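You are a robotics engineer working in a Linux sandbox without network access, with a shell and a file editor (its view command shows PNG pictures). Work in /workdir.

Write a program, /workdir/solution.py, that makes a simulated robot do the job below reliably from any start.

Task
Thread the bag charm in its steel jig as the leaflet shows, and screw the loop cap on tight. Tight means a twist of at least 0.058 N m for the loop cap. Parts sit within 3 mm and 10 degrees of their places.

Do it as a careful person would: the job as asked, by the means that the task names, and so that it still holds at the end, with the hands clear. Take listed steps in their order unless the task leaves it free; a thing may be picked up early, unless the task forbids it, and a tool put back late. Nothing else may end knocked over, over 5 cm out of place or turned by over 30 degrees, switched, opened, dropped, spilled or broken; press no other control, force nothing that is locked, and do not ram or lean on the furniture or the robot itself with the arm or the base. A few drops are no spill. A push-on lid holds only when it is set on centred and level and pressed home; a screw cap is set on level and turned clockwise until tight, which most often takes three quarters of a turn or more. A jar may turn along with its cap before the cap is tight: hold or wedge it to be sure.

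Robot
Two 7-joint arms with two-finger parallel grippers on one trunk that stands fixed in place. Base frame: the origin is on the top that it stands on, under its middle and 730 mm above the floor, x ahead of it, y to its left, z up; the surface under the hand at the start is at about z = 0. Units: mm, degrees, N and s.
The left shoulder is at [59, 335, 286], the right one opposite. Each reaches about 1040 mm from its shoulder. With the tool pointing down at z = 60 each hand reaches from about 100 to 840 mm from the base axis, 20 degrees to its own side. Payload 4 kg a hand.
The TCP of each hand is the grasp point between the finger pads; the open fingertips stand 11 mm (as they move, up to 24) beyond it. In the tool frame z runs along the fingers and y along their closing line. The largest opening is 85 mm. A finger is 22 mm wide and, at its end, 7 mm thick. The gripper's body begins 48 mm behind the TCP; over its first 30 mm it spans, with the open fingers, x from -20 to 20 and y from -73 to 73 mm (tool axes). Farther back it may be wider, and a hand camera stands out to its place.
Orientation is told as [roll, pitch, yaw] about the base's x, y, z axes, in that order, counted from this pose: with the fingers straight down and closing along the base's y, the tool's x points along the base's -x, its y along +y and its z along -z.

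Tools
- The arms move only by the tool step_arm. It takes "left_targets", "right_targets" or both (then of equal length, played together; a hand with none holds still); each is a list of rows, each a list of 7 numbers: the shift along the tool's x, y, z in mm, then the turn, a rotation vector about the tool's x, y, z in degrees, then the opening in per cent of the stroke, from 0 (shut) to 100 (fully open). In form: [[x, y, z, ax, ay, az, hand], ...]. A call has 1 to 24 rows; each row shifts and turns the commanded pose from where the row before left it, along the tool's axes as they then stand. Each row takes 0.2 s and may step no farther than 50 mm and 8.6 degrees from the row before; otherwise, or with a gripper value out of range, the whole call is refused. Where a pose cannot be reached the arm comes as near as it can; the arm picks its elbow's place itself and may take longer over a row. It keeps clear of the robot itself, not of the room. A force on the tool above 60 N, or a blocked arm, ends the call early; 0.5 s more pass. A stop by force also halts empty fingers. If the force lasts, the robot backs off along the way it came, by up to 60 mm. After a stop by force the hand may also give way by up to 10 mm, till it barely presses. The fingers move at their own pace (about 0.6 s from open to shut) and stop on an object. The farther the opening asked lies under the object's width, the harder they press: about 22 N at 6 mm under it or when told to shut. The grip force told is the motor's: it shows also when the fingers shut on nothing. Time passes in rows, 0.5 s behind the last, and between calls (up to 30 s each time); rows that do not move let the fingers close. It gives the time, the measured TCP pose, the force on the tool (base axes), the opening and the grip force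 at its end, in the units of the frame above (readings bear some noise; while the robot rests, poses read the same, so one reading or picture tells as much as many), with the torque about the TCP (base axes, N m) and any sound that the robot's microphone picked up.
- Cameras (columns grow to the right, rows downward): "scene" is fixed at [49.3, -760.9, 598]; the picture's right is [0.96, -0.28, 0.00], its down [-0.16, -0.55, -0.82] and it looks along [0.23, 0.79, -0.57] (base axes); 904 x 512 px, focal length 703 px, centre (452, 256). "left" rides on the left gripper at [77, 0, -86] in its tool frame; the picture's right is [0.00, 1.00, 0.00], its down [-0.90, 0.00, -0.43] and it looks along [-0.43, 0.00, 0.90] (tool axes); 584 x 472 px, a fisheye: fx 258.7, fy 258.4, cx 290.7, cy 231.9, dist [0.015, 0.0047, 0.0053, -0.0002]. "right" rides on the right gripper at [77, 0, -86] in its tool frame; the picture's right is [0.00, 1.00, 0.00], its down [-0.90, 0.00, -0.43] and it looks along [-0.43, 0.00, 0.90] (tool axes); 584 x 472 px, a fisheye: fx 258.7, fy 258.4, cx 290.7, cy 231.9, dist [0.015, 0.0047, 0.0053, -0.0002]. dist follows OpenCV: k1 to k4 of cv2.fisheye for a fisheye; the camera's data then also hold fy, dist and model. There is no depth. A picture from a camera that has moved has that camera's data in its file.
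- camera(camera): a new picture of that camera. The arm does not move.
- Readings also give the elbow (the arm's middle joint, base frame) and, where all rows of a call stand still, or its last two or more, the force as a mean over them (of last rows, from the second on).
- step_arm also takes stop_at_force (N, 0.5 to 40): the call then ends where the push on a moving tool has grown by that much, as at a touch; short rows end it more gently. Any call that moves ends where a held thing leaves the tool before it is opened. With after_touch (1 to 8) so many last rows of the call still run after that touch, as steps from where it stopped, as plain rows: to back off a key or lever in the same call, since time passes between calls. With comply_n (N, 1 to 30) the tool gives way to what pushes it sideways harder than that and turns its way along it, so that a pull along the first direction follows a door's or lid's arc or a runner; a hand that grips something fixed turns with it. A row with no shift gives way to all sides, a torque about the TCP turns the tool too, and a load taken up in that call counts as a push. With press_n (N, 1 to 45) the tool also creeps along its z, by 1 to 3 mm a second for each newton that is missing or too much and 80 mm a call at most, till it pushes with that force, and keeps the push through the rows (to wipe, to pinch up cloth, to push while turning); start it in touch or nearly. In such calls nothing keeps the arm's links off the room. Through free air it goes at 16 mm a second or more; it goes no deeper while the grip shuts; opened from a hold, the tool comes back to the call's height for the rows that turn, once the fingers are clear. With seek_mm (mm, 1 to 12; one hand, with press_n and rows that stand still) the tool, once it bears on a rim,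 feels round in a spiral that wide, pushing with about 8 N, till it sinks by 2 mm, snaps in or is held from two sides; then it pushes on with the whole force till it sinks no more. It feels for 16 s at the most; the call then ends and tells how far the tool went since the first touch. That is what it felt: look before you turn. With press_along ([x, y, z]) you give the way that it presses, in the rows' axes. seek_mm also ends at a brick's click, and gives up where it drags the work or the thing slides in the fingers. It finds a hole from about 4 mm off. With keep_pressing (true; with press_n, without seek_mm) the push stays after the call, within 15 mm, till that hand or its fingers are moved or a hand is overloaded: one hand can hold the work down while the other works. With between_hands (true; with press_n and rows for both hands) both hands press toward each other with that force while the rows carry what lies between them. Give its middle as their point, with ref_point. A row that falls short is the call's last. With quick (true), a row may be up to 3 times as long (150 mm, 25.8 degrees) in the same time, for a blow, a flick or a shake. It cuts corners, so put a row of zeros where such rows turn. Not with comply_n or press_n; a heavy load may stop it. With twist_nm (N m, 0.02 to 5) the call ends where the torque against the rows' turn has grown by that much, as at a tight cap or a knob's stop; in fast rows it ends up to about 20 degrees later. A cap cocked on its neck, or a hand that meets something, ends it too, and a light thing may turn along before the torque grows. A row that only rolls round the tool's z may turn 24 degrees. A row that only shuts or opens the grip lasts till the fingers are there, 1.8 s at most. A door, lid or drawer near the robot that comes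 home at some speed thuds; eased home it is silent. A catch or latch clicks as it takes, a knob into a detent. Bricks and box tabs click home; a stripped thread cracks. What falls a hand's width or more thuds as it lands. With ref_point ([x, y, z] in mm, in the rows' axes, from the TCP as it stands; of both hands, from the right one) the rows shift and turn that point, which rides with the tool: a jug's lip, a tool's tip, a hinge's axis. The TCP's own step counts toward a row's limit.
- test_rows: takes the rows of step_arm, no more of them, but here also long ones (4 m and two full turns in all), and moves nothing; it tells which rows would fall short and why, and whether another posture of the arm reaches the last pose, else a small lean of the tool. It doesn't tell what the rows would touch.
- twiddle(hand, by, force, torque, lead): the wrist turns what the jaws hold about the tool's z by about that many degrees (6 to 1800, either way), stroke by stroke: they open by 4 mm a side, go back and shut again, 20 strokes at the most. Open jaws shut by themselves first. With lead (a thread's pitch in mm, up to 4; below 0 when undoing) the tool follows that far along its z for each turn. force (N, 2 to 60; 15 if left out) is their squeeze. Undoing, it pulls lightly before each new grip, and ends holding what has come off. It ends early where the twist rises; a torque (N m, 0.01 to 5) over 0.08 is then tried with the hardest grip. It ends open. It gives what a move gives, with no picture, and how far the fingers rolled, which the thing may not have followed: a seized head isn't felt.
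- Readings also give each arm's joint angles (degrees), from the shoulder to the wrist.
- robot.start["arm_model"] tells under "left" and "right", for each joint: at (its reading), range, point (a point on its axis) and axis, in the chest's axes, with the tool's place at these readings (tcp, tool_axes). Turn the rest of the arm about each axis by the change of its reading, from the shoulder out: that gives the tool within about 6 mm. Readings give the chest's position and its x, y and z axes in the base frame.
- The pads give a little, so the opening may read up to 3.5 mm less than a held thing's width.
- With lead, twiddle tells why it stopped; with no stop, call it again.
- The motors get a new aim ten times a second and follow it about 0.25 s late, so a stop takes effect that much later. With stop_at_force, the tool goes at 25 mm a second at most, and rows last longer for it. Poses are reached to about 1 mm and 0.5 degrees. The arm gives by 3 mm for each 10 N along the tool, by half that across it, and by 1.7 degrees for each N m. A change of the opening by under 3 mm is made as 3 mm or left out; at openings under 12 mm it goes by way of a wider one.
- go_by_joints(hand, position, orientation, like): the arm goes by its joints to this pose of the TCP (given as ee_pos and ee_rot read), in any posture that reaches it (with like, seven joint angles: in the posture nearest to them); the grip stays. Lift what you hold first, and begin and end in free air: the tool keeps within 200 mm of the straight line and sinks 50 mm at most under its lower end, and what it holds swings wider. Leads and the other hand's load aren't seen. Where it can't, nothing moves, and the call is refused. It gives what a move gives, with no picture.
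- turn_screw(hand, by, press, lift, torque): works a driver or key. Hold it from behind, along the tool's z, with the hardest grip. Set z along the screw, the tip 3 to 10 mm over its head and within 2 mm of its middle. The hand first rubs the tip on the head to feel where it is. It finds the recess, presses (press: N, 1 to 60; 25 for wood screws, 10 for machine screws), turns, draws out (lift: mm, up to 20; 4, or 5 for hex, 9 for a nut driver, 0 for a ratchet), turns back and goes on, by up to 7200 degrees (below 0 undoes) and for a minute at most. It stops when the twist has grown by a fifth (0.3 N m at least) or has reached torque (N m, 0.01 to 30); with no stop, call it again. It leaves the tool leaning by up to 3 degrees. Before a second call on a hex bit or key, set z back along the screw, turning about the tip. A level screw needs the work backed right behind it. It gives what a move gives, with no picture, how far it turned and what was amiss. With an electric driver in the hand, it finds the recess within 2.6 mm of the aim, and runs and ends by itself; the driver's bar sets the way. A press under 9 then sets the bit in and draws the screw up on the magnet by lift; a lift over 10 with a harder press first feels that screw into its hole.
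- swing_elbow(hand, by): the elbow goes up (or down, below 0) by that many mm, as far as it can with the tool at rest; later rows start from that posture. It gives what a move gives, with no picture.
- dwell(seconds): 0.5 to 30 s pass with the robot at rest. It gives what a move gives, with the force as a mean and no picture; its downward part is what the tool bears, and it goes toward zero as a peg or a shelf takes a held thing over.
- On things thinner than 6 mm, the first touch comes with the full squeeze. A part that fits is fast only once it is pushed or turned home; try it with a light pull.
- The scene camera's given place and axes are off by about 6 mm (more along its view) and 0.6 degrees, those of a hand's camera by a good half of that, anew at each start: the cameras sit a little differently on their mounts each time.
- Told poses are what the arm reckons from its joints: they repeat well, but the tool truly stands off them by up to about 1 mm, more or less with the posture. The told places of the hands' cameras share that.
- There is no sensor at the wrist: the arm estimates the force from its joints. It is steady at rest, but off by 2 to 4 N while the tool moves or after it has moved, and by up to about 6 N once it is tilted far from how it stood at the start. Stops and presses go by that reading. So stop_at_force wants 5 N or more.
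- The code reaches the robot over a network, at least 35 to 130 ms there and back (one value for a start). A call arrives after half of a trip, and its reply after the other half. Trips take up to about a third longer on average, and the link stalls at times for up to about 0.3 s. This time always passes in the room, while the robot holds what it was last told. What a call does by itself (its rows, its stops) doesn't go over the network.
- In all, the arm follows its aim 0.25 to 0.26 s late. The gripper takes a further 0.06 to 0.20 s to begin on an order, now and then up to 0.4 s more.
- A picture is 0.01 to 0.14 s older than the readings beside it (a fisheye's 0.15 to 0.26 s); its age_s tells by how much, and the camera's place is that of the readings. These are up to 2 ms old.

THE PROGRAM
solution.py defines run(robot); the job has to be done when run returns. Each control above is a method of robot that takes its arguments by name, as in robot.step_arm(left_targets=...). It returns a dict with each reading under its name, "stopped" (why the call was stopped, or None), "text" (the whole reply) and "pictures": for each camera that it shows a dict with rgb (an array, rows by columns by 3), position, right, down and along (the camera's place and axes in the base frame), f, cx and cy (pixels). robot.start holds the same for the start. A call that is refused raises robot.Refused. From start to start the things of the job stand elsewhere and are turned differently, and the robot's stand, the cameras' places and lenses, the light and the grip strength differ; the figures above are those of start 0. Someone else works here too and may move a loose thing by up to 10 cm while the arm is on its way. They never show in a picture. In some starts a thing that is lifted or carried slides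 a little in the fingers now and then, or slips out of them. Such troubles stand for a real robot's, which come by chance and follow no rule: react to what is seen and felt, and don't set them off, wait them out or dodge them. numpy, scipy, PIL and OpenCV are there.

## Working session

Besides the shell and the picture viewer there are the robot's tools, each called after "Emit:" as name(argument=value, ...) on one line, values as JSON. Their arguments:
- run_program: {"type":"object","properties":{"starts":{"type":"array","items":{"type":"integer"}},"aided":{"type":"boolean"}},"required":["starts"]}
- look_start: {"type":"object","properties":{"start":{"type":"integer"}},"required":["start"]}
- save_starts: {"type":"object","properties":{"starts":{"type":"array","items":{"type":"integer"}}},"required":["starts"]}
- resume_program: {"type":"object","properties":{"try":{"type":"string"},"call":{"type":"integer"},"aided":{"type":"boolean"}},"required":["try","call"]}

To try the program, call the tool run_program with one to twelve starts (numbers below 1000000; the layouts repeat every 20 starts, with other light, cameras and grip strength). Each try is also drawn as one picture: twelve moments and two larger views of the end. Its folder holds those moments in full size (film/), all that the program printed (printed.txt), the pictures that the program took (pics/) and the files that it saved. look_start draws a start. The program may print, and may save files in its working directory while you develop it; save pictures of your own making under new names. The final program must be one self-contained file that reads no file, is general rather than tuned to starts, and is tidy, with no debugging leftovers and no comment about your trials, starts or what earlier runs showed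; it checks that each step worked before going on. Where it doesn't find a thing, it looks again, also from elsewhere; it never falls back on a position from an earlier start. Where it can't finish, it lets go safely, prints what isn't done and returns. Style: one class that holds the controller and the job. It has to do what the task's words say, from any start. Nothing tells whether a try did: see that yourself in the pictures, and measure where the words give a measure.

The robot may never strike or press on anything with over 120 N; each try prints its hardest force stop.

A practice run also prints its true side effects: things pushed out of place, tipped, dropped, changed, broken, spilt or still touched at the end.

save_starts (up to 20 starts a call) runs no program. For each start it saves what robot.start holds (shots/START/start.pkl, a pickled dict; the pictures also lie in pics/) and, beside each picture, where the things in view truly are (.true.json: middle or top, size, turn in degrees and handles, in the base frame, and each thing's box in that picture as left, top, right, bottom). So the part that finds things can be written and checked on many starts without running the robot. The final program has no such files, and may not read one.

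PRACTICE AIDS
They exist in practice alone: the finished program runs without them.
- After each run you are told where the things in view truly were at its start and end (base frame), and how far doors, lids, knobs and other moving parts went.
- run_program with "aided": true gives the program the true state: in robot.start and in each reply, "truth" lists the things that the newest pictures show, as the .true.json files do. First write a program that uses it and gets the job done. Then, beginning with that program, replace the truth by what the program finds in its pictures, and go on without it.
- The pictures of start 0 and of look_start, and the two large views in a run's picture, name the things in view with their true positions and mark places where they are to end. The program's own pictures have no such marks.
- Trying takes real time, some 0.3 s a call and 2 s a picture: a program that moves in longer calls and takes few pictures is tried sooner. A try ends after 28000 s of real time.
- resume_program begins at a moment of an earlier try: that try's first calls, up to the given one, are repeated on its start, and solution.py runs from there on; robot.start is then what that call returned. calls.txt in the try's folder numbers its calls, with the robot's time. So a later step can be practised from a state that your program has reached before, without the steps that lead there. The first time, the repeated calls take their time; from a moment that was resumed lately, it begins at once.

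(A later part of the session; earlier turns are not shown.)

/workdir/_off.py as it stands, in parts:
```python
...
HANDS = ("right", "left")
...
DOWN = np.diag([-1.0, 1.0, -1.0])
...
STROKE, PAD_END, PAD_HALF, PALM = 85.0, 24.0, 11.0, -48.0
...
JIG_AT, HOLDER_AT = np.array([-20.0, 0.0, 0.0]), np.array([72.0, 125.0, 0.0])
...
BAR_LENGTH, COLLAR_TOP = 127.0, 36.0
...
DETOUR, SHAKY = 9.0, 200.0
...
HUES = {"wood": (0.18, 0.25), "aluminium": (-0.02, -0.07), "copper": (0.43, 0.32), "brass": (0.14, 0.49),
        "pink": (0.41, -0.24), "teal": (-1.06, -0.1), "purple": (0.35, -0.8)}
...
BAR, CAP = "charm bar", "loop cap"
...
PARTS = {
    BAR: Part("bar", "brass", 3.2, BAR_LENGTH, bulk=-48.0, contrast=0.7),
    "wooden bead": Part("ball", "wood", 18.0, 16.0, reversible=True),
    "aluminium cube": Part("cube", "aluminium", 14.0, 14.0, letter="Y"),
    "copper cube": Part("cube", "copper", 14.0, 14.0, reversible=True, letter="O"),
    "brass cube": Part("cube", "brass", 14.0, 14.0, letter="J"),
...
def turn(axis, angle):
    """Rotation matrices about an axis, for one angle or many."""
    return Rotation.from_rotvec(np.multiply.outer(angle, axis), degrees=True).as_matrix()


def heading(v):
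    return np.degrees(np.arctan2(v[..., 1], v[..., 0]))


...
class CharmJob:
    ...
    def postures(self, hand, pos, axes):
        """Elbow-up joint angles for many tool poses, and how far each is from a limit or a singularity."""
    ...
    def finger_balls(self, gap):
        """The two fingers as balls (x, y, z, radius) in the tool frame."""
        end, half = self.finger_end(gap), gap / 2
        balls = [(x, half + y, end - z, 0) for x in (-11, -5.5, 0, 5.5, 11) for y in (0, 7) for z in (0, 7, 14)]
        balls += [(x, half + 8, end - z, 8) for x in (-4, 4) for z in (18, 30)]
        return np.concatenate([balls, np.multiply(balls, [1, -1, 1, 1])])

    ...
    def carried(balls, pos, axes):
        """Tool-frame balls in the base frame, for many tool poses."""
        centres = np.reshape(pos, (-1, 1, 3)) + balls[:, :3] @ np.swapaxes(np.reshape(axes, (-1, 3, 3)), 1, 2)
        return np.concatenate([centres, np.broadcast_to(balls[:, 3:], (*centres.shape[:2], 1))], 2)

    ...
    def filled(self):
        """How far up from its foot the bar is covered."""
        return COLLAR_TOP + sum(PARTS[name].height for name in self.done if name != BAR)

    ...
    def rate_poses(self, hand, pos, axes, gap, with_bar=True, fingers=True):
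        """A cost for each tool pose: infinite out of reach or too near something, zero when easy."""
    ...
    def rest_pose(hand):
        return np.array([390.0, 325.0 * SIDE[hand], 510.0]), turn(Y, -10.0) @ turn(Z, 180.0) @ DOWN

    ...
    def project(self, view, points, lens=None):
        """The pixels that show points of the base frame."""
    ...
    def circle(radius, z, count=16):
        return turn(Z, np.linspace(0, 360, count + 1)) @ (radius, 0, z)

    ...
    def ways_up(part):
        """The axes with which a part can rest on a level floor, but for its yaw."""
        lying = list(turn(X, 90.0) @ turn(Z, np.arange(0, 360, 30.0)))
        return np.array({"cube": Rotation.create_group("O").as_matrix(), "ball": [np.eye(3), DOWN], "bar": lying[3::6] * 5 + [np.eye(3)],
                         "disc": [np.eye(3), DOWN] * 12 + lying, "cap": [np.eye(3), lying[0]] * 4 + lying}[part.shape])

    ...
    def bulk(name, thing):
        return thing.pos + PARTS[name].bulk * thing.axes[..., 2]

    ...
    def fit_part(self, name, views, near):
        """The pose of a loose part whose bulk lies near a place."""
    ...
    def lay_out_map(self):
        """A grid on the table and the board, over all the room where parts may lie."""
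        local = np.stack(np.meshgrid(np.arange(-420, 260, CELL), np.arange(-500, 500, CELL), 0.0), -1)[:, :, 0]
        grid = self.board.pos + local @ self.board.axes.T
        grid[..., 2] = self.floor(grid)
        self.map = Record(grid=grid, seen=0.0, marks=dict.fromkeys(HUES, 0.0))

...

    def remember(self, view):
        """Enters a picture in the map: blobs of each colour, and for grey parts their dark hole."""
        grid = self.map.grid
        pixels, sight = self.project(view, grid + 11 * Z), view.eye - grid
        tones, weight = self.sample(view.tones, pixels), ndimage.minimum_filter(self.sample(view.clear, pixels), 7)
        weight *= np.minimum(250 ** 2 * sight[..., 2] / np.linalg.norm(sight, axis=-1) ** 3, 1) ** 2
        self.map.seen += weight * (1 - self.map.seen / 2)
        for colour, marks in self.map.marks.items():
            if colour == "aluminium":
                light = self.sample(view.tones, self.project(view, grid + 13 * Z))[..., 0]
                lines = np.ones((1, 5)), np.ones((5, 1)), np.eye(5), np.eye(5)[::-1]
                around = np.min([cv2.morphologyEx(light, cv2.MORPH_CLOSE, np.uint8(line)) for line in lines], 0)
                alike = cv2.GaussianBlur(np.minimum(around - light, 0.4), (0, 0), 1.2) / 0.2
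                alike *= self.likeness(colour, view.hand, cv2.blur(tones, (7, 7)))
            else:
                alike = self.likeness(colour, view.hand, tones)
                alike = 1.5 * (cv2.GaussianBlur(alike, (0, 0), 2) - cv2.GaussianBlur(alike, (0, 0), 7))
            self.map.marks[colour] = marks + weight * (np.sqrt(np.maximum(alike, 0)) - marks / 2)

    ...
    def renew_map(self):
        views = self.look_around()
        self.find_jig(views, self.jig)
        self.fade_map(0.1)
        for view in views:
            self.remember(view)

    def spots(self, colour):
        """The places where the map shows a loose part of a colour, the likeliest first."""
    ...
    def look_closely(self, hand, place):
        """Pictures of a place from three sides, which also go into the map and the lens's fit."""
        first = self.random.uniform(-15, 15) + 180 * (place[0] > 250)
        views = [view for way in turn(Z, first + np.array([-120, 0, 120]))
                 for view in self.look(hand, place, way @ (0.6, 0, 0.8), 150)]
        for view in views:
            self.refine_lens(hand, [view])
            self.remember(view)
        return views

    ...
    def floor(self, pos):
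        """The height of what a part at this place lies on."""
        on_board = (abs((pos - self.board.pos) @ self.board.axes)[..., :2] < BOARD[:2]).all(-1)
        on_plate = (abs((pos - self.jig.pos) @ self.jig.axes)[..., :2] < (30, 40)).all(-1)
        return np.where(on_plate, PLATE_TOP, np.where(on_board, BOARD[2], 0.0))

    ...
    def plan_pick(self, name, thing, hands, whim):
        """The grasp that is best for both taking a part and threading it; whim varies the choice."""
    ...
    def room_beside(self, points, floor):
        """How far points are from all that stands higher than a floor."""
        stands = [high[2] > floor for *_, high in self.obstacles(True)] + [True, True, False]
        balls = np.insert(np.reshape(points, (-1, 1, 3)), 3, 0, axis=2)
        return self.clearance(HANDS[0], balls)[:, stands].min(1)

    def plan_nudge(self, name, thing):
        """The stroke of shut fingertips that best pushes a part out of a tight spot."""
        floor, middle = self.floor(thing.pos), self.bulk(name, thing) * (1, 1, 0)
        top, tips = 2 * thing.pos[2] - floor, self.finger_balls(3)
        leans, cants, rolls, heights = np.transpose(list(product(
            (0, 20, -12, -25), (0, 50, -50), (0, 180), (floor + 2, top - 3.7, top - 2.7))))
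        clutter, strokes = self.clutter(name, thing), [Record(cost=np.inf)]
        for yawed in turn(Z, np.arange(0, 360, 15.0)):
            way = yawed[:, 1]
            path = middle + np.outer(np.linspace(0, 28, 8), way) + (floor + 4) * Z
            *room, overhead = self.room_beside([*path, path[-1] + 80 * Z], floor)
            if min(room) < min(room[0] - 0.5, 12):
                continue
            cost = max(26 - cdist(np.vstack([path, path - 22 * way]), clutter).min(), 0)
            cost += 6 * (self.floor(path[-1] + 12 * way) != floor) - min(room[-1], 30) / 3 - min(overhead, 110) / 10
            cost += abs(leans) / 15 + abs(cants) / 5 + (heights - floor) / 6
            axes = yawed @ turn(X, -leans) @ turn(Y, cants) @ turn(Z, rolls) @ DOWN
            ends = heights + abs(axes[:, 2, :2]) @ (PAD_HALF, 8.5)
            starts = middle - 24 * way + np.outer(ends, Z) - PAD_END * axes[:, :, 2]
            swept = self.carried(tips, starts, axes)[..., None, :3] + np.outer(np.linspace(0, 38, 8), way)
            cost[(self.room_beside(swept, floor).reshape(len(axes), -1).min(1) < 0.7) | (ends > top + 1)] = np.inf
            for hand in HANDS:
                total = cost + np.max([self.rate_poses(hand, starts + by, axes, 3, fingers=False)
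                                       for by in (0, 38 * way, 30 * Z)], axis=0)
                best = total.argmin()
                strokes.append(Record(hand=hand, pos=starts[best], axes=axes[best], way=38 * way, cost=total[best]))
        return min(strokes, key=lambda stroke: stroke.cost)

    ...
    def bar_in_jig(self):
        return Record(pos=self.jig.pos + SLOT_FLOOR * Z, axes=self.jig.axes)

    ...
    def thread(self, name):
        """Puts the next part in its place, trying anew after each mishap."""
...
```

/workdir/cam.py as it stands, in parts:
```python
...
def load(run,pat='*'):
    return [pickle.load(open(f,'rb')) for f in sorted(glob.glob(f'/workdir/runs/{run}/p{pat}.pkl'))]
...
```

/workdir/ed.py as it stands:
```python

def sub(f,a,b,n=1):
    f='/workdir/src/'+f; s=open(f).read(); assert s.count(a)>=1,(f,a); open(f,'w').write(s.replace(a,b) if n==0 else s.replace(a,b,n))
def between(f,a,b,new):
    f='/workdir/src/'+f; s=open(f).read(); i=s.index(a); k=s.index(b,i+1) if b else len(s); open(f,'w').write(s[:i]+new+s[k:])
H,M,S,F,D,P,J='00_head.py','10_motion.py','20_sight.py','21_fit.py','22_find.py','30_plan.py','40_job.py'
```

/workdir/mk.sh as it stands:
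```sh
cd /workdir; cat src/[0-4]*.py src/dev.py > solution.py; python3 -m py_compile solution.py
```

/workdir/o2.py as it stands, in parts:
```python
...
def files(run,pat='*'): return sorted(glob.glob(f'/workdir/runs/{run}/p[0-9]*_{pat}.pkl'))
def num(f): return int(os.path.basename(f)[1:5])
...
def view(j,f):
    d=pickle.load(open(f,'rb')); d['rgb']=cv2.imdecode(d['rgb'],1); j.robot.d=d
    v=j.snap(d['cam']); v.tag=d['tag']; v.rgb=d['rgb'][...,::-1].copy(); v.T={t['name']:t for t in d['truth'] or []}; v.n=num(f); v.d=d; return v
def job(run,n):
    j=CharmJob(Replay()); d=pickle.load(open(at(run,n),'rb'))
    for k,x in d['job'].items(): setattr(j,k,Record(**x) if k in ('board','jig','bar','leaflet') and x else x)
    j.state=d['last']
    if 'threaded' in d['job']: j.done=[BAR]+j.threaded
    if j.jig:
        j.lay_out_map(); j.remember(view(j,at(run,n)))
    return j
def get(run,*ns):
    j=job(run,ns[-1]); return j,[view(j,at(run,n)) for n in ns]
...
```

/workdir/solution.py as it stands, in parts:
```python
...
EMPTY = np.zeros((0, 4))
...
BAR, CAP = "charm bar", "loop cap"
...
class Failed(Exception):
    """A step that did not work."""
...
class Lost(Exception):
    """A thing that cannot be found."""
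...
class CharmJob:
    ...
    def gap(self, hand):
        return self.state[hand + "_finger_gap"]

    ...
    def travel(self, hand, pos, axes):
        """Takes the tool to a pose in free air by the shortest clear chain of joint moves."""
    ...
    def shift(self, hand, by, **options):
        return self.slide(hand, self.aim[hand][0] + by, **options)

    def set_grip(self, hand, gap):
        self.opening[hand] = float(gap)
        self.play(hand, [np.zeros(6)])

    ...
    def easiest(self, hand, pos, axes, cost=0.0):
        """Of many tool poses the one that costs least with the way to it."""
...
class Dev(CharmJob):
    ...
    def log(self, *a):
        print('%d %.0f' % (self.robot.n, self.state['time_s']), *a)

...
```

View /tmp/a.png

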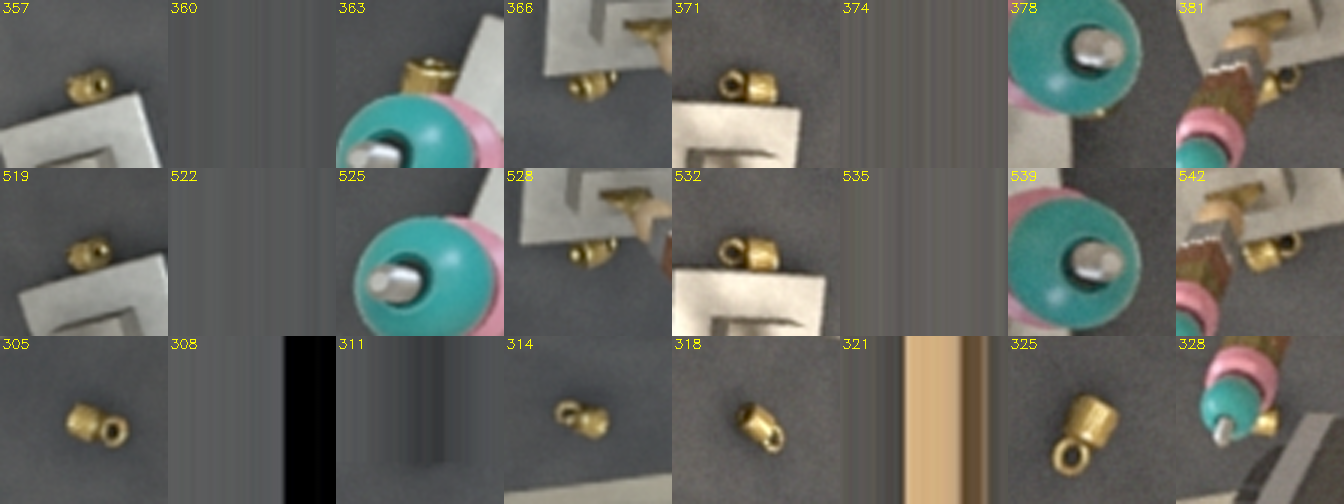

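```bash
cd /workdir && cat > t1.py <<'E'
from ed import *
sub(D,'''    def remember(self, view):
        """Enters a picture in the map: blobs of each colour, and for grey parts their dark hole."""
        grid = self.map.grid
''','''    def mask_bar(self, view):
        """Leaves the standing bar and its beads out of what a picture tells of loose parts."""
        for radius, height in ((10, self.filled()), (3, BAR_LENGTH)) if self.bar else ():
            rings = np.vstack([self.circle(radius, z) for z in np.linspace(0, height, 4)])
            pixels = self.project(view, self.bar.pos + rings @ self.bar.axes.T)
            cv2.fillConvexPoly(view.clear, cv2.convexHull(np.int32(pixels.round())), 0)

    def remember(self, view):
        """Enters a picture in the map: blobs of each colour, and for grey parts their dark hole."""
        self.mask_bar(view)
        grid = self.map.grid
''')
sub(D,'''        first = self.random.uniform(-15, 15) + 180 * (place[0] > 250)
''','''        away = place - self.jig.pos
        first = self.random.uniform(-15, 15) + (heading(away) if np.linalg.norm(away) < 100 else 180 * (place[0] > 250))
''')
sub(P,'''        leans, cants, rolls, heights = np.transpose(list(product(
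            (0, 20, -12, -25), (0, 50, -50), (0, 180), (floor + 2, top - 3.7, top - 2.7))))
''','''        leans, cants, rolls, heights = np.transpose(list(product(
            (0, 20, -12, -25), (0, 25, -25, 50, -50), (0, 180), (floor + 2, floor + 6, top - 3.7, top - 2.7))))
''')
sub(P,'''            cost += abs(leans) / 15 + abs(cants) / 5 + (heights - floor) / 6
''','')
sub(P,'''            starts = middle''','''            cost += abs(leans) / 15 + (cants / 20) ** 2 + np.maximum(ends + 8 - top, 0) ** 2 / 3
            cost += 2 * self.random.random(len(axes))
            starts = middle''')
E
python3 t1.py
cat > t2.py <<'E'
from o2 import *
def parked(j):
    for h in HANDS:
        pos,axes=j.rest_pose(h); j.state[h+'_joint angles']=j.postures(h,pos,axes)[0][0]; j.state[h+'_ee_pos']=pos
for ns,p in (((439,444,447),(273,75,18)),((463,467,470),(273,82,18)),((506,510,514),(273,87,18))):
    j,V=get('036_start52',*ns)
    f=j.fit_part(CAP,V,np.array(p,float)); print(f.pos,f.axes[:,2]); parked(j); t=time.time()
    s=j.plan_nudge(CAP,f); print(s.cost,*( (s.hand,s.pos+24*s.axes[:,2],s.axes[:,2],s.axes[:,1],s.way) if np.isfinite(s.cost) else ()),time.time()-t)
for lo,hi in ((357,381),(519,542)):
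    j=job('036_start52',381); j.lay_out_map()
    for f in files('036_start52'):
        if lo<=num(f)<=hi: j.remember(view(j,f))
    print({c:[(s.pos.round(),round(s.mark,2)) for s in j.spots(c)[:6]] for c in HUES})
E
python3 t2.py
```

```text
[274.12  75.36  18.52] [ 0.02  0.92 -0.38]
-7.1626502686597435 right [267.97 101.32  19.65] [-0.41 -0.11 -0.91] [ 0.26 -0.97  0.  ] [  9.84 -36.71   0.  ] 2.278007984161377
[274.09  82.16  18.23] [ 0.01  0.93 -0.36]
6.501673264249509 right [267.9   61.77  19.65] [-0.41  0.11 -0.91] [-0.26 -0.97  0.  ] [ 9.84 36.71  0.  ] 2.6534407138824463
[274.46  88.12  18.58] [ 0.02  0.93 -0.36]
6.934671570910198 right [268.3   67.73  19.65] [-0.41  0.11 -0.91] [-0.26 -0.97  0.  ] [ 9.84 36.71  0.  ] 2.1518523693084717
{'wood': [(array([328., 231.,  17.]), np.float64(0.1)), (array([158., 221.,  17.]), np.float64(0.1)), (array([326., 201.,  17.]), np.float64(0.1)), (array([274.,  83.,  17.]), np.float64(0.09))], 'aluminium': [(array([256., -63.,  17.]), np.float32(0.23)), (array([418., 337.,   8.]), np.float32(0.11)), (array([326., 243.,  17.]), np.float32(0.11)), (array([  33., -287.,    8.]), np.float32(0.09)), (array([202., 101.,  17.]), np.float32(0.08)), (array([202.,  71.,  17.]), np.float32(0.08))], 'copper': [], 'brass': [(array([272.,  75.,  17.]), np.float64(0.62))], 'pink': [], 'teal': [], 'purple': [(array([194.,  -3.,  17.]), np.float64(0.27))]}
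{'wood': [(array([328., 231.,  17.]), np.float64(0.1)), (array([326., 201.,  17.]), np.float64(0.1)), (array([158., 209.,  17.]), np.float64(0.09))], 'aluminium': [(array([256., -63.,  17.]), np.float32(0.25)), (array([418., 335.,   8.]), np.float32(0.13)), (array([200.,  11.,  17.]), np.float32(0.13)), (array([414., 285.,   8.]), np.float32(0.09)), (array([252.,  47.,  17.]), np.float32(0.08)), (array([328., 243.,  17.]), np.float32(0.08))], 'copper': [], 'brass': [(array([274.,  89.,  17.]), np.float64(0.66))], 'pink': [], 'teal': [], 'purple': [(array([194.,  -3.,  17.]), np.float64(0.27))]}
```

```bash
cd /workdir && cat > t3.py <<'E'
from o2 import *
def parked(j):
    for h in HANDS:
        pos,axes=j.rest_pose(h); j.state[h+'_joint angles']=j.postures(h,pos,axes)[0][0]; j.state[h+'_ee_pos']=pos
rng=np.random.default_rng(int(sys.argv[2]))
run=sys.argv[1]; fs=files(run,'look_around')[:8]
j=job(run,300); j.lay_out_map(); parked(j); j.done=list(PARTS)[:6]; j.bar=j.bar_in_jig()
j.clutter=lambda *a: np.array([-1000*Z])
print(j.jig.pos)
for name in (CAP,'brass cube','teal bead','pink bead'):
    part=PARTS[name]
    for where in ('+x','-x','+y','-y','on+x','on-x','on+y','h-x','h+x','h-y'):
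        W=j.ways_up(part); A=turn(Z,rng.uniform(0,360))@W[rng.integers(len(W))]
        if part.shape=='ball' and rng.random()<.5: A=A@turn(X,90.)
        r=part.width/2+(1.5 if part.shape in('cube','cap') else 0.3); u=rng.uniform(-1,1)
        h=HOLDER_AT-JIG_AT
        p={'+x':(30+r,30*u),'-x':(-30-r,30*u),'+y':(20*u,40+r),'-y':(20*u,-40-r),'on+x':(10+r,15*u),'on-x':(-10-r,15*u),'on+y':(8*u,20+r),'h-x':(h[0]-10-r,h[1]+12*u),'h+x':(h[0]+10+r,h[1]+12*u),'h-y':(h[0]+5*u,h[1]-19-r)}[where]
        p=j.jig.pos+j.jig.axes@(*p,0); p[2]=j.floor(p)+(part.height if abs(A[2,2])>.5 else part.width)/2
        f=Record(pos=p,axes=A); g=j.plan_pick(name,f,HANDS,0); out='grasp %.0f'%g.cost
        if g.cost>SHAKY:
            s=j.plan_nudge(name,f); out+=' nudge %.0f'%s.cost
            if np.isfinite(s.cost): out+=' bite %.0f z %s way %s'%(2*p[2]-j.floor(p)-(s.pos+24*s.axes[:,2])[2],s.axes[:,2].round(1),s.way[:2].round())
        print(name,where,'up%.0f'%A[2,2],out,flush=True)
E
(python3 t3.py 036_start52 0 > /tmp/o1 &  python3 t3.py 036_start54 1 > /tmp/o2; wait); paste -d'|' /tmp/o1 /tmp/o2
```

```text
[236.49  91.34   0.  ]|[185.93  41.69   0.  ]
loop cap +x up0 grasp 260 nudge -7 bite 7 z [-0.4  0.  -0.9] way [ -0. -38.]|loop cap +x up0 grasp inf nudge -5 bite 7 z [-0.4  0.  -0.9] way [ -0. -38.]
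loop cap -x up0 grasp inf nudge -5 bite 7 z [ 0.4  0.  -0.9] way [ 0. 38.]|loop cap -x up0 grasp inf nudge 21 bite -1 z [-0.1  0.4 -0.9] way [-10.  37.]
loop cap +y up0 grasp 260 nudge -5 bite 7 z [-0.  -0.4 -0.9] way [38. -0.]|loop cap +y up0 grasp 247 nudge -6 bite 7 z [-0.  -0.4 -0.9] way [-38.   0.]
loop cap -y up0 grasp 247 nudge -2 bite 3 z [ 0.1  0.4 -0.9] way [ 37. -10.]|loop cap -y up0 grasp 249 nudge -4 bite 3 z [-0.1  0.4 -0.9] way [-37. -10.]
loop cap on+x up0 grasp 256 nudge inf|loop cap on+x up0 grasp 256 nudge inf
loop cap on-x up1 grasp 239 nudge inf|loop cap on-x up0 grasp inf nudge 8 bite 4 z [ 0.4 -0.4 -0.8] way [ -0. -38.]
loop cap on+y up0 grasp inf nudge 25 bite -1 z [-0.  -0.4 -0.9] way [38. -0.]|loop cap on+y up0 grasp 249 nudge -2 bite 7 z [-0.  -0.4 -0.9] way [38. -0.]
loop cap h-x up0 grasp 254 nudge -1 bite 3 z [ 0.4  0.  -0.9] way [ 0. 38.]|loop cap h-x up1 grasp 2
loop cap h+x up1 grasp 1|loop cap h+x up0 grasp 16
loop cap h-y up1 grasp 1|loop cap h-y up0 grasp 19
brass cube +x up0 grasp 260 nudge -8 bite 7 z [-0.4  0.  -0.9] way [ 0. 38.]|brass cube +x up0 grasp 247 nudge -4 bite 7 z [-0.4  0.  -0.9] way [ -0. -38.]
brass cube -x up-1 grasp 259 nudge -4 bite 7 z [ 0.4  0.  -0.9] way [ 0. 38.]|brass cube -x up0 grasp 257 nudge -4 bite 5 z [ 0.4 -0.3 -0.9] way [ 0. 38.]
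brass cube +y up0 grasp 249 nudge -7 bite 7 z [-0.  -0.4 -0.9] way [-38.   0.]|brass cube +y up0 grasp inf nudge -4 bite 7 z [-0.  -0.4 -0.9] way [38. -0.]
brass cube -y up0 grasp 7|brass cube -y up1 grasp 9
brass cube on+x up0 grasp 255 nudge inf|brass cube on+x up0 grasp inf nudge 15 bite 2 z [-0.8 -0.1 -0.6] way [ -0. -38.]
brass cube on-x up0 grasp inf nudge inf|brass cube on-x up-1 grasp inf nudge inf
brass cube on+y up0 grasp inf nudge 25 bite -1 z [ 0.1 -0.4 -0.9] way [37. 10.]|brass cube on+y up0 grasp 270 nudge 11 bite 4 z [-0.2 -0.7 -0.6] way [-37.  10.]
brass cube h-x up0 grasp 262 nudge -1 bite 3 z [ 0.4  0.  -0.9] way [ 0. 38.]|brass cube h-x up0 grasp 19
brass cube h+x up0 grasp inf nudge 18 bite -1 z [-0.4  0.1 -0.9] way [10. 37.]|brass cube h+x up0 grasp 19
brass cube h-y up0 grasp 240 nudge -4 bite 3 z [-0.1  0.4 -0.9] way [-37. -10.]|brass cube h-y up0 grasp 249 nudge -5 bite 3 z [-0.1  0.4 -0.9] way [-37. -10.]
teal bead +x up1 grasp 5|teal bead +x up-0 grasp 237 nudge -8 bite 6 z [-0.4 -0.2 -0.9] way [ 19. -33.]
teal bead -x up0 grasp inf nudge -5 bite 6 z [ 0.4 -0.1 -0.9] way [-10. -37.]|teal bead -x up-0 grasp inf nudge -5 bite 8 z [ 0.4 -0.3 -0.9] way [ 0. 38.]
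teal bead +y up-0 grasp inf nudge -7 bite 6 z [-0.1 -0.4 -0.9] way [-37.  10.]|teal bead +y up-0 grasp inf nudge -8 bite 6 z [-0.1 -0.4 -0.9] way [-37.  10.]
teal bead -y up0 grasp 245 nudge -7 bite 6 z [ 0.1  0.4 -0.9] way [ 37. -10.]|teal bead -y up-1 grasp 4
teal bead on+x up-0 grasp 237 nudge 21 bite 1 z [-0.6 -0.5 -0.6] way [ 19. -33.]|teal bead on+x up-0 grasp 244 nudge 1 bite 7 z [-0.7 -0.2 -0.6] way [ 10. -37.]
teal bead on-x up-0 grasp inf nudge inf|teal bead on-x up1 grasp inf nudge inf
teal bead on+y up1 grasp 238 nudge 20 bite 2 z [-0.3 -0.8 -0.6] way [-38.   0.]|teal bead on+y up0 grasp 234 nudge 6 bite 7 z [-0.2 -0.7 -0.6] way [-37.  10.]
teal bead h-x up1 grasp 1|teal bead h-x up-1 grasp 1
teal bead h+x up1 grasp 1|teal bead h+x up1 grasp 1
teal bead h-y up1 grasp 1|teal bead h-y up-0 grasp 19
pink bead +x up0 grasp 7|pink bead +x up0 grasp 241 nudge -11 bite 9 z [-0.4  0.2 -0.9] way [19. 33.]
pink bead -x up0 grasp 253 nudge -9 bite 7 z [ 0.5 -0.1 -0.9] way [-19.  33.]|pink bead -x up0 grasp inf nudge -2 bite 10 z [ 0.4 -0.4 -0.8] way [ -0. -38.]
pink bead +y up0 grasp 232 nudge -13 bite 8 z [ 0.5 -0.  -0.9] way [19. 33.]|pink bead +y up0 grasp 24
pink bead -y up0 grasp 245 nudge -14 bite 9 z [-0.3  0.3 -0.9] way [-27. -27.]|pink bead -y up1 grasp 8
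pink bead on+x up1 grasp 243 nudge inf|pink bead on+x up-1 grasp 243 nudge 30 bite -0 z [-0.7 -0.2 -0.6] way [ 10. -37.]
pink bead on-x up-1 grasp 243 nudge inf|pink bead on-x up-1 grasp inf nudge inf
pink bead on+y up-1 grasp 243 nudge inf|pink bead on+y up-1 grasp 231 nudge 25 bite -0 z [-0.5 -0.5 -0.6] way [-27.  27.]
pink bead h-x up1 grasp 1|pink bead h-x up-1 grasp 1
pink bead h+x up-1 grasp 1|pink bead h+x up0 grasp 245 nudge -12 bite 9 z [-0.4  0.  -0.9] way [ -0. -38.]
pink bead h-y up-1 grasp 0|pink bead h-y up-1 grasp 0
```

```bash
cd /workdir && cat > t1.py <<'E'
from ed import *
between(P,'    def plan_nudge',None,'''    def plan_nudge(self, name, thing):
        """The stroke of shut fingertips that best pushes a part out of a tight spot."""
        floor, middle = self.floor(thing.pos), self.bulk(name, thing) * (1, 1, 0)
        top, tips = 2 * thing.pos[2] - floor, self.finger_balls(3)
        leans, cants, rolls, heights, asides = np.transpose(list(product(
            (0, 20, -12, -25, -45), (0, 25, -25, 50, -50), (0, 180), (floor + 2, top - 3.7, top - 2.7), (0, 7, -7))))
        tilts = turn(X, -leans) @ turn(Y, cants) @ turn(Z, rolls) @ DOWN
        ends = heights + abs(tilts[:, 2, :2]) @ (PAD_HALF, 8.5)
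        offsets = np.outer(asides, X) - 24 * Y + np.outer(ends, Z) - PAD_END * tilts[:, :, 2]
        awkward = (leans / 20) ** 2 + (cants / 20) ** 2 + abs(asides) / 3 + np.maximum(ends + 8 - top, 0) ** 2 / 3
        clutter, strokes = self.clutter(name, thing), [Record(cost=np.inf)]
        for yawed in turn(Z, np.arange(0, 360, 15.0)):
            way, axes, starts = yawed[:, 1], yawed @ tilts, middle + offsets @ yawed.T
            path = middle + np.outer(np.linspace(0, 28, 8), way) + (floor + 4) * Z
            *room, overhead = self.room_beside([*path, path[-1] + 80 * Z], floor)
            if min(room) < min(room[0] - 0.5, 12):
                continue
            cost = max(26 - cdist(np.vstack([path, path - 22 * way]), clutter).min(), 0) + 2 * self.random.random()
            cost += 6 * (self.floor(path[-1] + 12 * way) != floor) - min(room[-1], 30) / 3 - min(overhead, 110) / 10
            free = np.flatnonzero(ends < top + 1)
            for along in np.linspace(0, 38, 8):
                swept = self.carried(tips, starts[free] + along * way, axes[free])[..., :3]
                free = free[self.room_beside(swept, floor).reshape(-1, len(tips)).min(1) > 0.7] if len(free) else free
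            for hand in HANDS if len(free) else ():
                reach = np.max([self.rate_poses(hand, starts[free] + by, axes[free], 3, fingers=False)
                                for by in (0, 38 * way, 30 * Z)], axis=0)
                strokes += [Record(hand=hand, pos=starts[i], axes=axes[i], way=38 * way, cost=cost + awkward[i] + toll)
                            for i, toll in zip(free, reach)]
        return min(strokes, key=lambda stroke: stroke.cost)
''')
E
python3 t1.py; sed -i "s/for where in (.*):$/for where in ('-x','on+x','on-x','on+y','h-x','h+x'):/; s/s=j.plan_nudge(name,f); out+=' nudge %.0f'%s.cost/t=time.time(); s=j.plan_nudge(name,f); out+=' nudge %.0f %.0fs'%(s.cost,time.time()-t)/" t3.py
(python3 t3.py 036_start52 0 > /tmp/o1 &  python3 t3.py 036_start54 1 > /tmp/o2; wait); paste -d'|' /tmp/o1 /tmp/o2
```

```text
[236.49  91.34   0.  ]|[185.93  41.69   0.  ]
loop cap -x up0 grasp 255 nudge -9 2s bite 7 z [ 0.4 -0.1 -0.9] way [-10. -37.]|loop cap -x up0 grasp inf nudge 0 2s bite 10 z [ 0.   0.2 -1. ] way [ 0. 38.]
loop cap on+x up0 grasp inf nudge -2 1s bite 7 z [-0.4 -0.1 -0.9] way [ 10. -37.]|loop cap on+x up0 grasp inf nudge -1 1s bite 7 z [-0.4  0.1 -0.9] way [10. 37.]
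loop cap on-x up0 grasp inf nudge 0 1s bite 7 z [ 0.4 -0.  -0.9] way [ -0. -38.]|loop cap on-x up0 grasp inf nudge 14 1s bite 4 z [ 0.4 -0.4 -0.8] way [ -0. -38.]
loop cap on+y up0 grasp 241 nudge -4 2s bite 7 z [-0.  -0.4 -0.9] way [38. -0.]|loop cap on+y up0 grasp 246 nudge -5 2s bite 7 z [-0.  -0.4 -0.9] way [-38.   0.]
loop cap h-x up0 grasp 247 nudge -10 2s bite 7 z [ 0.4  0.1 -0.9] way [-10.  37.]|loop cap h-x up0 grasp 19
loop cap h+x up1 grasp 1|loop cap h+x up0 grasp 21
brass cube -x up1 grasp 240 nudge -5 2s bite 7 z [ 0.4 -0.1 -0.9] way [-10. -37.]|brass cube -x up-1 grasp inf nudge 0 2s bite 8 z [-0.  -0.4 -0.9] way [ -0. -38.]
brass cube on+x up0 grasp inf nudge -1 1s bite 7 z [-0.4  0.1 -0.9] way [10. 37.]|brass cube on+x up1 grasp 246 nudge -1 1s bite 7 z [-0.4  0.1 -0.9] way [10. 37.]
brass cube on-x up-1 grasp 259 nudge -2 1s bite 7 z [ 0.4 -0.1 -0.9] way [-10. -37.]|brass cube on-x up-1 grasp inf nudge 12 1s bite 4 z [ 0.4 -0.4 -0.8] way [ -0. -38.]
brass cube on+y up1 grasp 256 nudge 1 2s bite 7 z [-0.  -0.4 -0.9] way [38. -0.]|brass cube on+y up0 grasp 255 nudge -2 2s bite 7 z [-0.  -0.4 -0.9] way [38. -0.]
brass cube h-x up0 grasp inf nudge -12 2s bite 12 z [ 0.  0. -1.] way [ 0. 38.]|brass cube h-x up0 grasp 257 nudge -9 2s bite 12 z [ 0.  0. -1.] way [ -0. -38.]
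brass cube h+x up-1 grasp inf nudge -10 1s bite 12 z [ 0.  0. -1.] way [ 0. 38.]|brass cube h+x up0 grasp 269 nudge -11 2s bite 12 z [ 0.  0. -1.] way [ 0. 38.]
teal bead -x up-0 grasp 237 nudge -7 2s bite 8 z [ 0.5 -0.1 -0.9] way [-19.  33.]|teal bead -x up1 grasp 244 nudge -1 2s bite 10 z [ 0.  -0.3 -0.9] way [ 0. 38.]
teal bead on+x up0 grasp 252 nudge -1 1s bite 10 z [-0.4  0.  -0.9] way [ 0. 38.]|teal bead on+x up1 grasp 238 nudge -1 1s bite 8 z [-0.4  0.1 -0.9] way [10. 37.]
teal bead on-x up0 grasp inf nudge -2 1s bite 10 z [ 0.4 -0.1 -0.9] way [-10. -37.]|teal bead on-x up-0 grasp inf nudge -2 1s bite 9 z [ 0.4 -0.3 -0.9] way [-10. -37.]
teal bead on+y up-1 grasp 238 nudge -2 2s bite 8 z [-0.1 -0.4 -0.9] way [-37.  10.]|teal bead on+y up1 grasp 238 nudge -0 2s bite 8 z [-0.1 -0.4 -0.9] way [-37.  10.]
teal bead h-x up0 grasp inf nudge -8 1s bite 15 z [ 0.  0. -1.] way [ 0. 38.]|teal bead h-x up-1 grasp 1
teal bead h+x up-1 grasp 1|teal bead h+x up-1 grasp 1
pink bead -x up0 grasp 7|pink bead -x up0 grasp inf nudge -4 3s bite 11 z [ 0.4 -0.3 -0.9] way [ 0. 38.]
pink bead on+x up0 grasp inf nudge -0 2s bite 13 z [-0.4  0.2 -0.9] way [19. 33.]|pink bead on+x up1 grasp 242 nudge 7 1s bite 3 z [-0.4  0.  -0.9] way [ -0. -38.]
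pink bead on-x up0 grasp 251 nudge 1 1s bite 13 z [ 0.4  0.  -0.9] way [ 0. 38.]|pink bead on-x up0 grasp inf nudge 1 2s bite 12 z [ 0.4 -0.2 -0.9] way [ -0. -38.]
pink bead on+y up0 grasp 234 nudge -1 2s bite 13 z [-0.1 -0.4 -0.9] way [-37.  10.]|pink bead on+y up0 grasp 229 nudge -1 2s bite 13 z [-0.1 -0.4 -0.9] way [-37.  10.]
pink bead h-x up0 grasp inf nudge -11 2s bite 4 z [ 0.  0. -1.] way [-38.   0.]|pink bead h-x up0 grasp 19
pink bead h+x up-1 grasp 1|pink bead h+x up-1 grasp 1
```

```bash
cd /workdir && cat > t1.py <<'E'
from ed import *
sub(P,'''        awkward = (leans / 20) ** 2 + (cants / 20) ** 2 + abs(asides) / 3 + np.maximum(ends + 8 - top, 0) ** 2 / 3
''','''        bites = top - ends - asides * np.sin(np.radians(cants))
        awkward = (leans / 20) ** 2 + (cants / 20) ** 2 + abs(asides) / 3 + np.maximum(8 - bites, 0) ** 2 / 3
''')
sub(P,'np.flatnonzero(ends < top + 1)','np.flatnonzero(bites > -1)')
E
python3 t1.py; python3 mk_exp.py 036_start52 447 <<'E'
def exp(j,robot):
    j.renew_map(); j.thread(CAP)
E
```

```text
(no output)
```

Emit:
resume_program(try="036_start52", call=447, aided=true)

```text
start 52: the program ran to its end; ended at 1420 s after 106 calls; force stops 0; side effects: none; picture: runs/037_start52/film.png
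truly, at the start (base frame, mm): charm bar middle [328.0, 216.0, 72.0], turned -90.0 degrees; wooden bead middle [221.0, -150.0, 8.0], turned 11.0 degrees; aluminium cube middle [156.0, 116.0, 16.0], turned -170.0 degrees; copper cube middle [223.0, -97.0, 16.0], turned -98.0 degrees; brass cube middle [315.0, 18.0, 16.0], turned -179.0 degrees; pink bead middle [156.0, 215.0, 14.0], turned 16.0 degrees; teal bead middle [216.0, 246.0, 17.0], turned -56.0 degrees; loop cap middle [325.0, -115.0, 7.0], turned 12.0 degrees; leaflet middle [502.0, 134.0, 133.0], turned -96.0 degrees; beading jig middle [236.0, 91.0, 23.0], turned -90.0 degrees; black work board middle [256.0, 91.0, 12.0], turned -90.0 degrees; white bead middle [256.0, -64.0, 14.0], turned -90.0 degrees; purple bead middle [194.0, -4.0, 17.0], turned -90.0 degrees
truly, at the end (base frame, mm): charm bar middle [236.0, 91.0, 84.0], turned -90.0 degrees; wooden bead middle [235.0, 91.0, 65.0], turned 20.0 degrees; aluminium cube middle [236.0, 92.0, 80.0], turned 180.0 degrees; copper cube middle [236.0, 91.0, 94.0], turned 180.0 degrees; brass cube middle [235.0, 91.0, 108.0], turned 0.0 degrees; pink bead middle [235.0, 91.0, 120.0], turned -168.0 degrees; teal bead middle [235.0, 91.0, 132.0], turned -157.0 degrees; loop cap middle [235.0, 91.0, 156.0], turned -30.0 degrees; beading jig middle [236.0, 91.0, 23.0], turned -90.0 degrees; black work board middle [256.0, 91.0, 12.0], turned -90.0 degrees; purple bead middle [194.0, -4.0, 17.0], turned -90.0 degrees; leaflet middle [502.0, 134.0, 133.0], turned -96.0 degrees; white bead middle [256.0, -64.0, 14.0], turned -90.0 degrees
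```

```bash
cd /workdir && cut -c1-220 runs/037_start52/log.txt | grep -v "fit brass" | head -50
```

```text
476 1265 == loop cap
487 1296   fit loop cap [479, 483, 487] [287.3  79.1  16. ] m 2.29 tilt 89 yaw 38 err [0.6 0.8 0.1] T yaw 36 tilt 90
487 1296   shows locate True col 0.88 
487 1296   plan 22.6 left seat [ 6.8  0.  21.8] z [-0.3  0.4 -0.9] gap 20.0 0.4s
488 1305   plan 22.1 right seat [ 7.   0.  18.5] z [ 0.  0. -1.] gap 20.0 0.3s
492 1312   hover [287.1  78.4  16. ] m 2.40 tilt 89 yaw 38 err [0.3 0.1 0.1] T yaw 36 tilt 90
505 1337   SETDOWN (array([236., -55.,  16.]), 'T yaw -150 tilt 90') [-0.1  0.1 -1. ]
514 1352   fit loop cap [508, 511, 514] [233.2 -49.7  16. ] m 2.19 tilt 89 yaw -151 err [0.1 0.1 0.1] T yaw -150 tilt 90
514 1352   shows locate True col 0.81 
514 1352   plan 9.0 right seat [ 9.2  0.  22.2] z [-0.3  0.6 -0.7] gap 30.0 0.4s
515 1359   plan 8.5 left seat [ 6.8  0.  21.8] z [-0.2  0.4 -0.9] gap 30.0 0.4s
519 1365   hover [233.3 -49.   16. ] m 2.00 tilt 89 yaw -151 err [0.2 0.8 0.1] T yaw -150 tilt 90
530 1386   bar tip [-0.  -2.1] m 1.51 jig [235.9  91.2] -0.2 1.32 [236.  91.  84.] T yaw -90 tilt 0
530 1386   held [ 6.5 -0.  21.8] -> [ 6.3  0.  21.6] turn [-0.  -0.1 -0. ] m 1.99 true [ 7.5 -0.4 21.1] T yaw -30 tilt 0
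541 1400   bar tip [-0.2 -2.6] m 1.55 jig [235.8  91.9] -0.6 1.37 [236.  91.  84.] T yaw -90 tilt 0
541 1400   held [ 7.6  0.  20.8] -> [ 7.2 -0.  20.6] turn [ 0. -0. -0.] m 2.03 true [ 7.8  0.2 20.4] T yaw -30 tilt 0
546 1410   pecks [ 4.4  0.2 -1.6] [-0.4 -0.1 -0.3] [ 0.2  0.4 -5.3]
553 1420   shows seated True col 0.78 [235.5  91.3 150.1] m 1.70 tilt 0 yaw 160 err [0.5 0.3 0.1] T yaw -30 tilt 0
```

```bash
cd /workdir && cat src/drop.py; grep -n "==" runs/036_start58/log.txt | head; grep -A8 "== brass" runs/036_start58/log.txt | cut -c1-200
```

```text
class Drop(Dev):
    dropped = 0
    def take_up(self, hand, name, held, height):
        super().take_up(hand, name, held, height)
        if name == BAR and not self.dropped:
            self.dropped = 1
            g = np.random.default_rng(int(abs(self.board.pos[0] * 1000)))
            d = turn(Z, g.uniform(-40, 40)) @ unit(self.jig.pos - self.on_board(HOLDER_AT)) * g.uniform(3, 90) + g.uniform(0, 20) * Z
            self.shift(hand, d); self.set_grip(hand, 30); self.robot.dwell(seconds=1.0); self.shift(hand, 40 * Z); self.set_grip(hand, 0)
            self.log('DROP', d)
    def thread(self, name):
        if name != BAR: raise Lost('enough')
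        super().thread(name)
Dev = Drop
2:32 90 == charm bar
7:59 136 == wooden bead
16:99 213 == aluminium cube
27:138 298 == copper cube
36:171 365 == brass cube
46:208 444 == pink bead
55:244 523 == teal bead
64:283 610 == loop cap
77:333 708 == tighten (array([237., -59., 150.]), 'T yaw -34 tilt 0')
171 365 == brass cube
183 400   fit brass cube [175, 179, 183] [347.5 -53.1  16. ] m 1.99 tilt 0 yaw -129 err [-0.5 -0.1  0. ] T yaw -38 tilt 0
183 400   fit loop cap [175, 179, 183] [348.5 -53.5  16. ] m 1.54 tilt 1 yaw -16 err [241.5 127.5   9. ] T yaw 60 tilt 90
183 400   shows locate True col 0.76 
183 400   plan 0.0 right seat [ 0.   0.  18.5] z [-0.  0. -1.] gap 30.0 1.1s
188 409   hover [347.3 -53.6  16. ] m 2.05 tilt 0 yaw -129 err [-0.7 -0.6  0. ] T yaw -38 tilt 0
199 427   bar tip [1.7 0.2] m 1.10 jig [236.3 -59.1] 0.1 1.27 [238. -59.  84.] T yaw -90 tilt 2
199 427   held [-0.3 -0.  18.2] -> [-0.4  0.  18.1] turn [-0.   0.4  0. ] m 2.16 true [ 0.  -0.4 17.2] T yaw 91 tilt 1
201 434   pecks [  0.3  -0.4 -10.7]
```

```bash
cd /workdir && cat > src/stress.py <<'E'

class Stress(Dev):
    did = ()
    def pick(self, name, thing, grasp):
        held = super().pick(name, thing, grasp)
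        if held and name not in self.did and name != BAR:
            self.did += (name,); hand = grasp.hand
            g = np.random.default_rng(int(abs(self.board.pos[0] * 1000)) + len(self.did)); r = PARTS[name].width / 2 + 3; u = g.uniform(-1, 1); s = g.choice([1, -1])
            spots = [(s * (30 + r), 30 * u), (20 * u, s * (40 + r)), (s * (10 + r), 15 * u), (8 * u, s * (20 + r)), (92 - 10 - r, 125 + 12 * u)]
            p = self.jig.pos + self.jig.axes @ (*spots[g.integers(5)], 0); p[2] = self.floor(p) + r
            A = np.array([turn(Z, a) @ turn(Y, b) @ turn(Z, c) @ DOWN for a in range(0, 360, 30) for b in (0., 20., 40.) for c in (0., 90., 180., 270.)])
            for up in (2, 6, 10, 16, 24):
                cost = self.rate_poses(hand, p + up * Z - A @ held.pos, A, self.gap(hand) + 6)
                if np.isfinite(cost.min()): break
            else: return held
            pos, axes = self.easiest(hand, p + up * Z - A @ held.pos - 30 * A[:, :, 2], A, cost)
            self.travel(hand, pos, axes); self.shift(hand, 30 * axes[:, 2], step=4)
            self.set_grip(hand, self.gap(hand) + 7); self.load[hand] = EMPTY; self.shift(hand, -45 * axes[:, 2])
            self.log('  SETDOWN PLACED', p - self.jig.pos, up); self.shift(hand, 30 * Z)
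            raise Failed('placed')
        return held
    def tighten_cap(self, hand): raise Lost('enough')
Dev = Stress
E
sh mk.sh; cat src/stress.py >> solution.py
```

```text
(no output)
```

Emit:
run_program(starts=[58,54,62], aided=true)

```text
start 58: the program ran to its end; ended at 2857 s after 1149 calls; force stops 0; side effects: none; picture: runs/038_start58/film.png
truly, at the start (base frame, mm): charm bar middle [328.0, 66.0, 72.0], turned -90.0 degrees; wooden bead middle [128.0, 62.0, 8.0], turned -48.0 degrees; aluminium cube middle [99.0, -29.0, 7.0], turned -59.0 degrees; copper cube middle [386.0, 190.0, 7.0], turned 55.0 degrees; brass cube middle [348.0, -53.0, 16.0], turned -38.0 degrees; pink bead middle [260.0, 8.0, 14.0], turned 37.0 degrees; teal bead middle [162.0, -91.0, 17.0], turned 117.0 degrees; loop cap middle [107.0, -181.0, 7.0], turned 60.0 degrees; leaflet middle [524.0, -81.0, 133.0], turned -92.0 degrees; white bead middle [256.0, -214.0, 14.0], turned -90.0 degrees; purple bead middle [194.0, -154.0, 17.0], turned -90.0 degrees; beading jig middle [236.0, -59.0, 23.0], turned -90.0 degrees; blue cloth middle [351.0, -519.0, 16.0], its own corners [[398.0, -619.0, 5.0], [346.0, -522.0, 1.0], [260.0, -408.0, 1.0], [418.0, -538.0, 1.0]], 26% lying open; black work board middle [256.0, -59.0, 12.0], turned -90.0 degrees
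truly, at the end (base frame, mm): charm bar middle [233.0, -59.0, 84.0], turned -90.0 degrees; wooden bead middle [234.0, -58.0, 65.0], turned -152.0 degrees; aluminium cube middle [233.0, -58.0, 80.0], turned -3.0 degrees; copper cube middle [232.0, -58.0, 94.0], turned -96.0 degrees; brass cube middle [232.0, -59.0, 108.0], turned -180.0 degrees; pink bead middle [231.0, -58.0, 120.0], turned 125.0 degrees; teal bead middle [231.0, -59.0, 132.0], turned 115.0 degrees; loop cap middle [230.0, -59.0, 156.0], turned -35.0 degrees

start 54: the program ran to its end; ended at 3182 s after 1369 calls; force stops 0; side effects: none; picture: runs/038_start54/film.png
truly, at the start (base frame, mm): charm bar middle [278.0, 166.0, 72.0], turned -90.0 degrees; wooden bead middle [297.0, -93.0, 17.0], turned 140.0 degrees; aluminium cube middle [52.0, 112.0, 7.0], turned 73.0 degrees; copper cube middle [315.0, 53.0, 16.0], turned -158.0 degrees; brass cube middle [311.0, 155.0, 16.0], turned 136.0 degrees; pink bead middle [103.0, -9.0, 14.0], turned -109.0 degrees; teal bead middle [218.0, -55.0, 17.0], turned -130.0 degrees; loop cap middle [337.0, 214.0, 7.0], turned 10.0 degrees; leaflet middle [466.0, 88.0, 133.0], turned -91.0 degrees; beading jig middle [186.0, 41.0, 23.0], turned -90.0 degrees; black work board middle [206.0, 41.0, 12.0], turned -90.0 degrees; white bead middle [206.0, -114.0, 14.0], turned -90.0 degrees; purple bead middle [144.0, -54.0, 17.0], turned -90.0 degrees
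truly, at the end (base frame, mm): charm bar middle [181.0, 37.0, 84.0], turned 87.0 degrees; wooden bead middle [183.0, 37.0, 65.0], turned 79.0 degrees; aluminium cube middle [181.0, 37.0, 80.0], turned -93.0 degrees; copper cube middle [180.0, 37.0, 94.0], turned 87.0 degrees; brass cube middle [180.0, 37.0, 108.0], turned 87.0 degrees; pink bead middle [179.0, 37.0, 120.0], turned 66.0 degrees; teal bead middle [179.0, 37.0, 132.0], turned 86.0 degrees; loop cap middle [203.0, -19.0, 16.0], turned 28.0 degrees

start 62: the program ran to its end; ended at 1864 s after 779 calls; force stops 0; side effects: none; picture: runs/038_start62/film.png
truly, at the start (base frame, mm): charm bar middle [378.0, 216.0, 72.0], turned -90.0 degrees; wooden bead middle [280.0, -140.0, 9.0], turned -177.0 degrees; aluminium cube middle [293.0, 353.0, 7.0], turned -4.0 degrees; copper cube middle [178.0, -59.0, 7.0], turned -75.0 degrees; brass cube middle [113.0, 96.0, 7.0], turned -15.0 degrees; pink bead middle [251.0, 373.0, 5.0], turned -9.0 degrees; teal bead middle [281.0, 268.0, 17.0], turned -80.0 degrees; loop cap middle [363.0, 100.0, 16.0], turned 104.0 degrees; leaflet middle [570.0, 65.0, 133.0], turned -88.0 degrees; beading jig middle [286.0, 91.0, 23.0], turned -90.0 degrees; black work board middle [306.0, 91.0, 12.0], turned -90.0 degrees; white bead middle [306.0, -64.0, 14.0], turned -90.0 degrees; purple bead middle [244.0, -4.0, 17.0], turned -90.0 degrees
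truly, at the end (base frame, mm): charm bar middle [285.0, 91.0, 84.0], turned -90.0 degrees; wooden bead middle [286.0, 92.0, 65.0], turned -81.0 degrees; aluminium cube middle [285.0, 91.0, 80.0], turned 0.0 degrees; copper cube middle [284.0, 92.0, 94.0], turned 90.0 degrees; brass cube middle [285.0, 91.0, 108.0], turned -180.0 degrees; pink bead middle [285.0, 92.0, 120.0], turned 148.0 degrees; teal bead middle [285.0, 91.0, 132.0], turned -134.0 degrees; loop cap middle [284.0, 91.0, 156.0], turned -25.0 degrees
```

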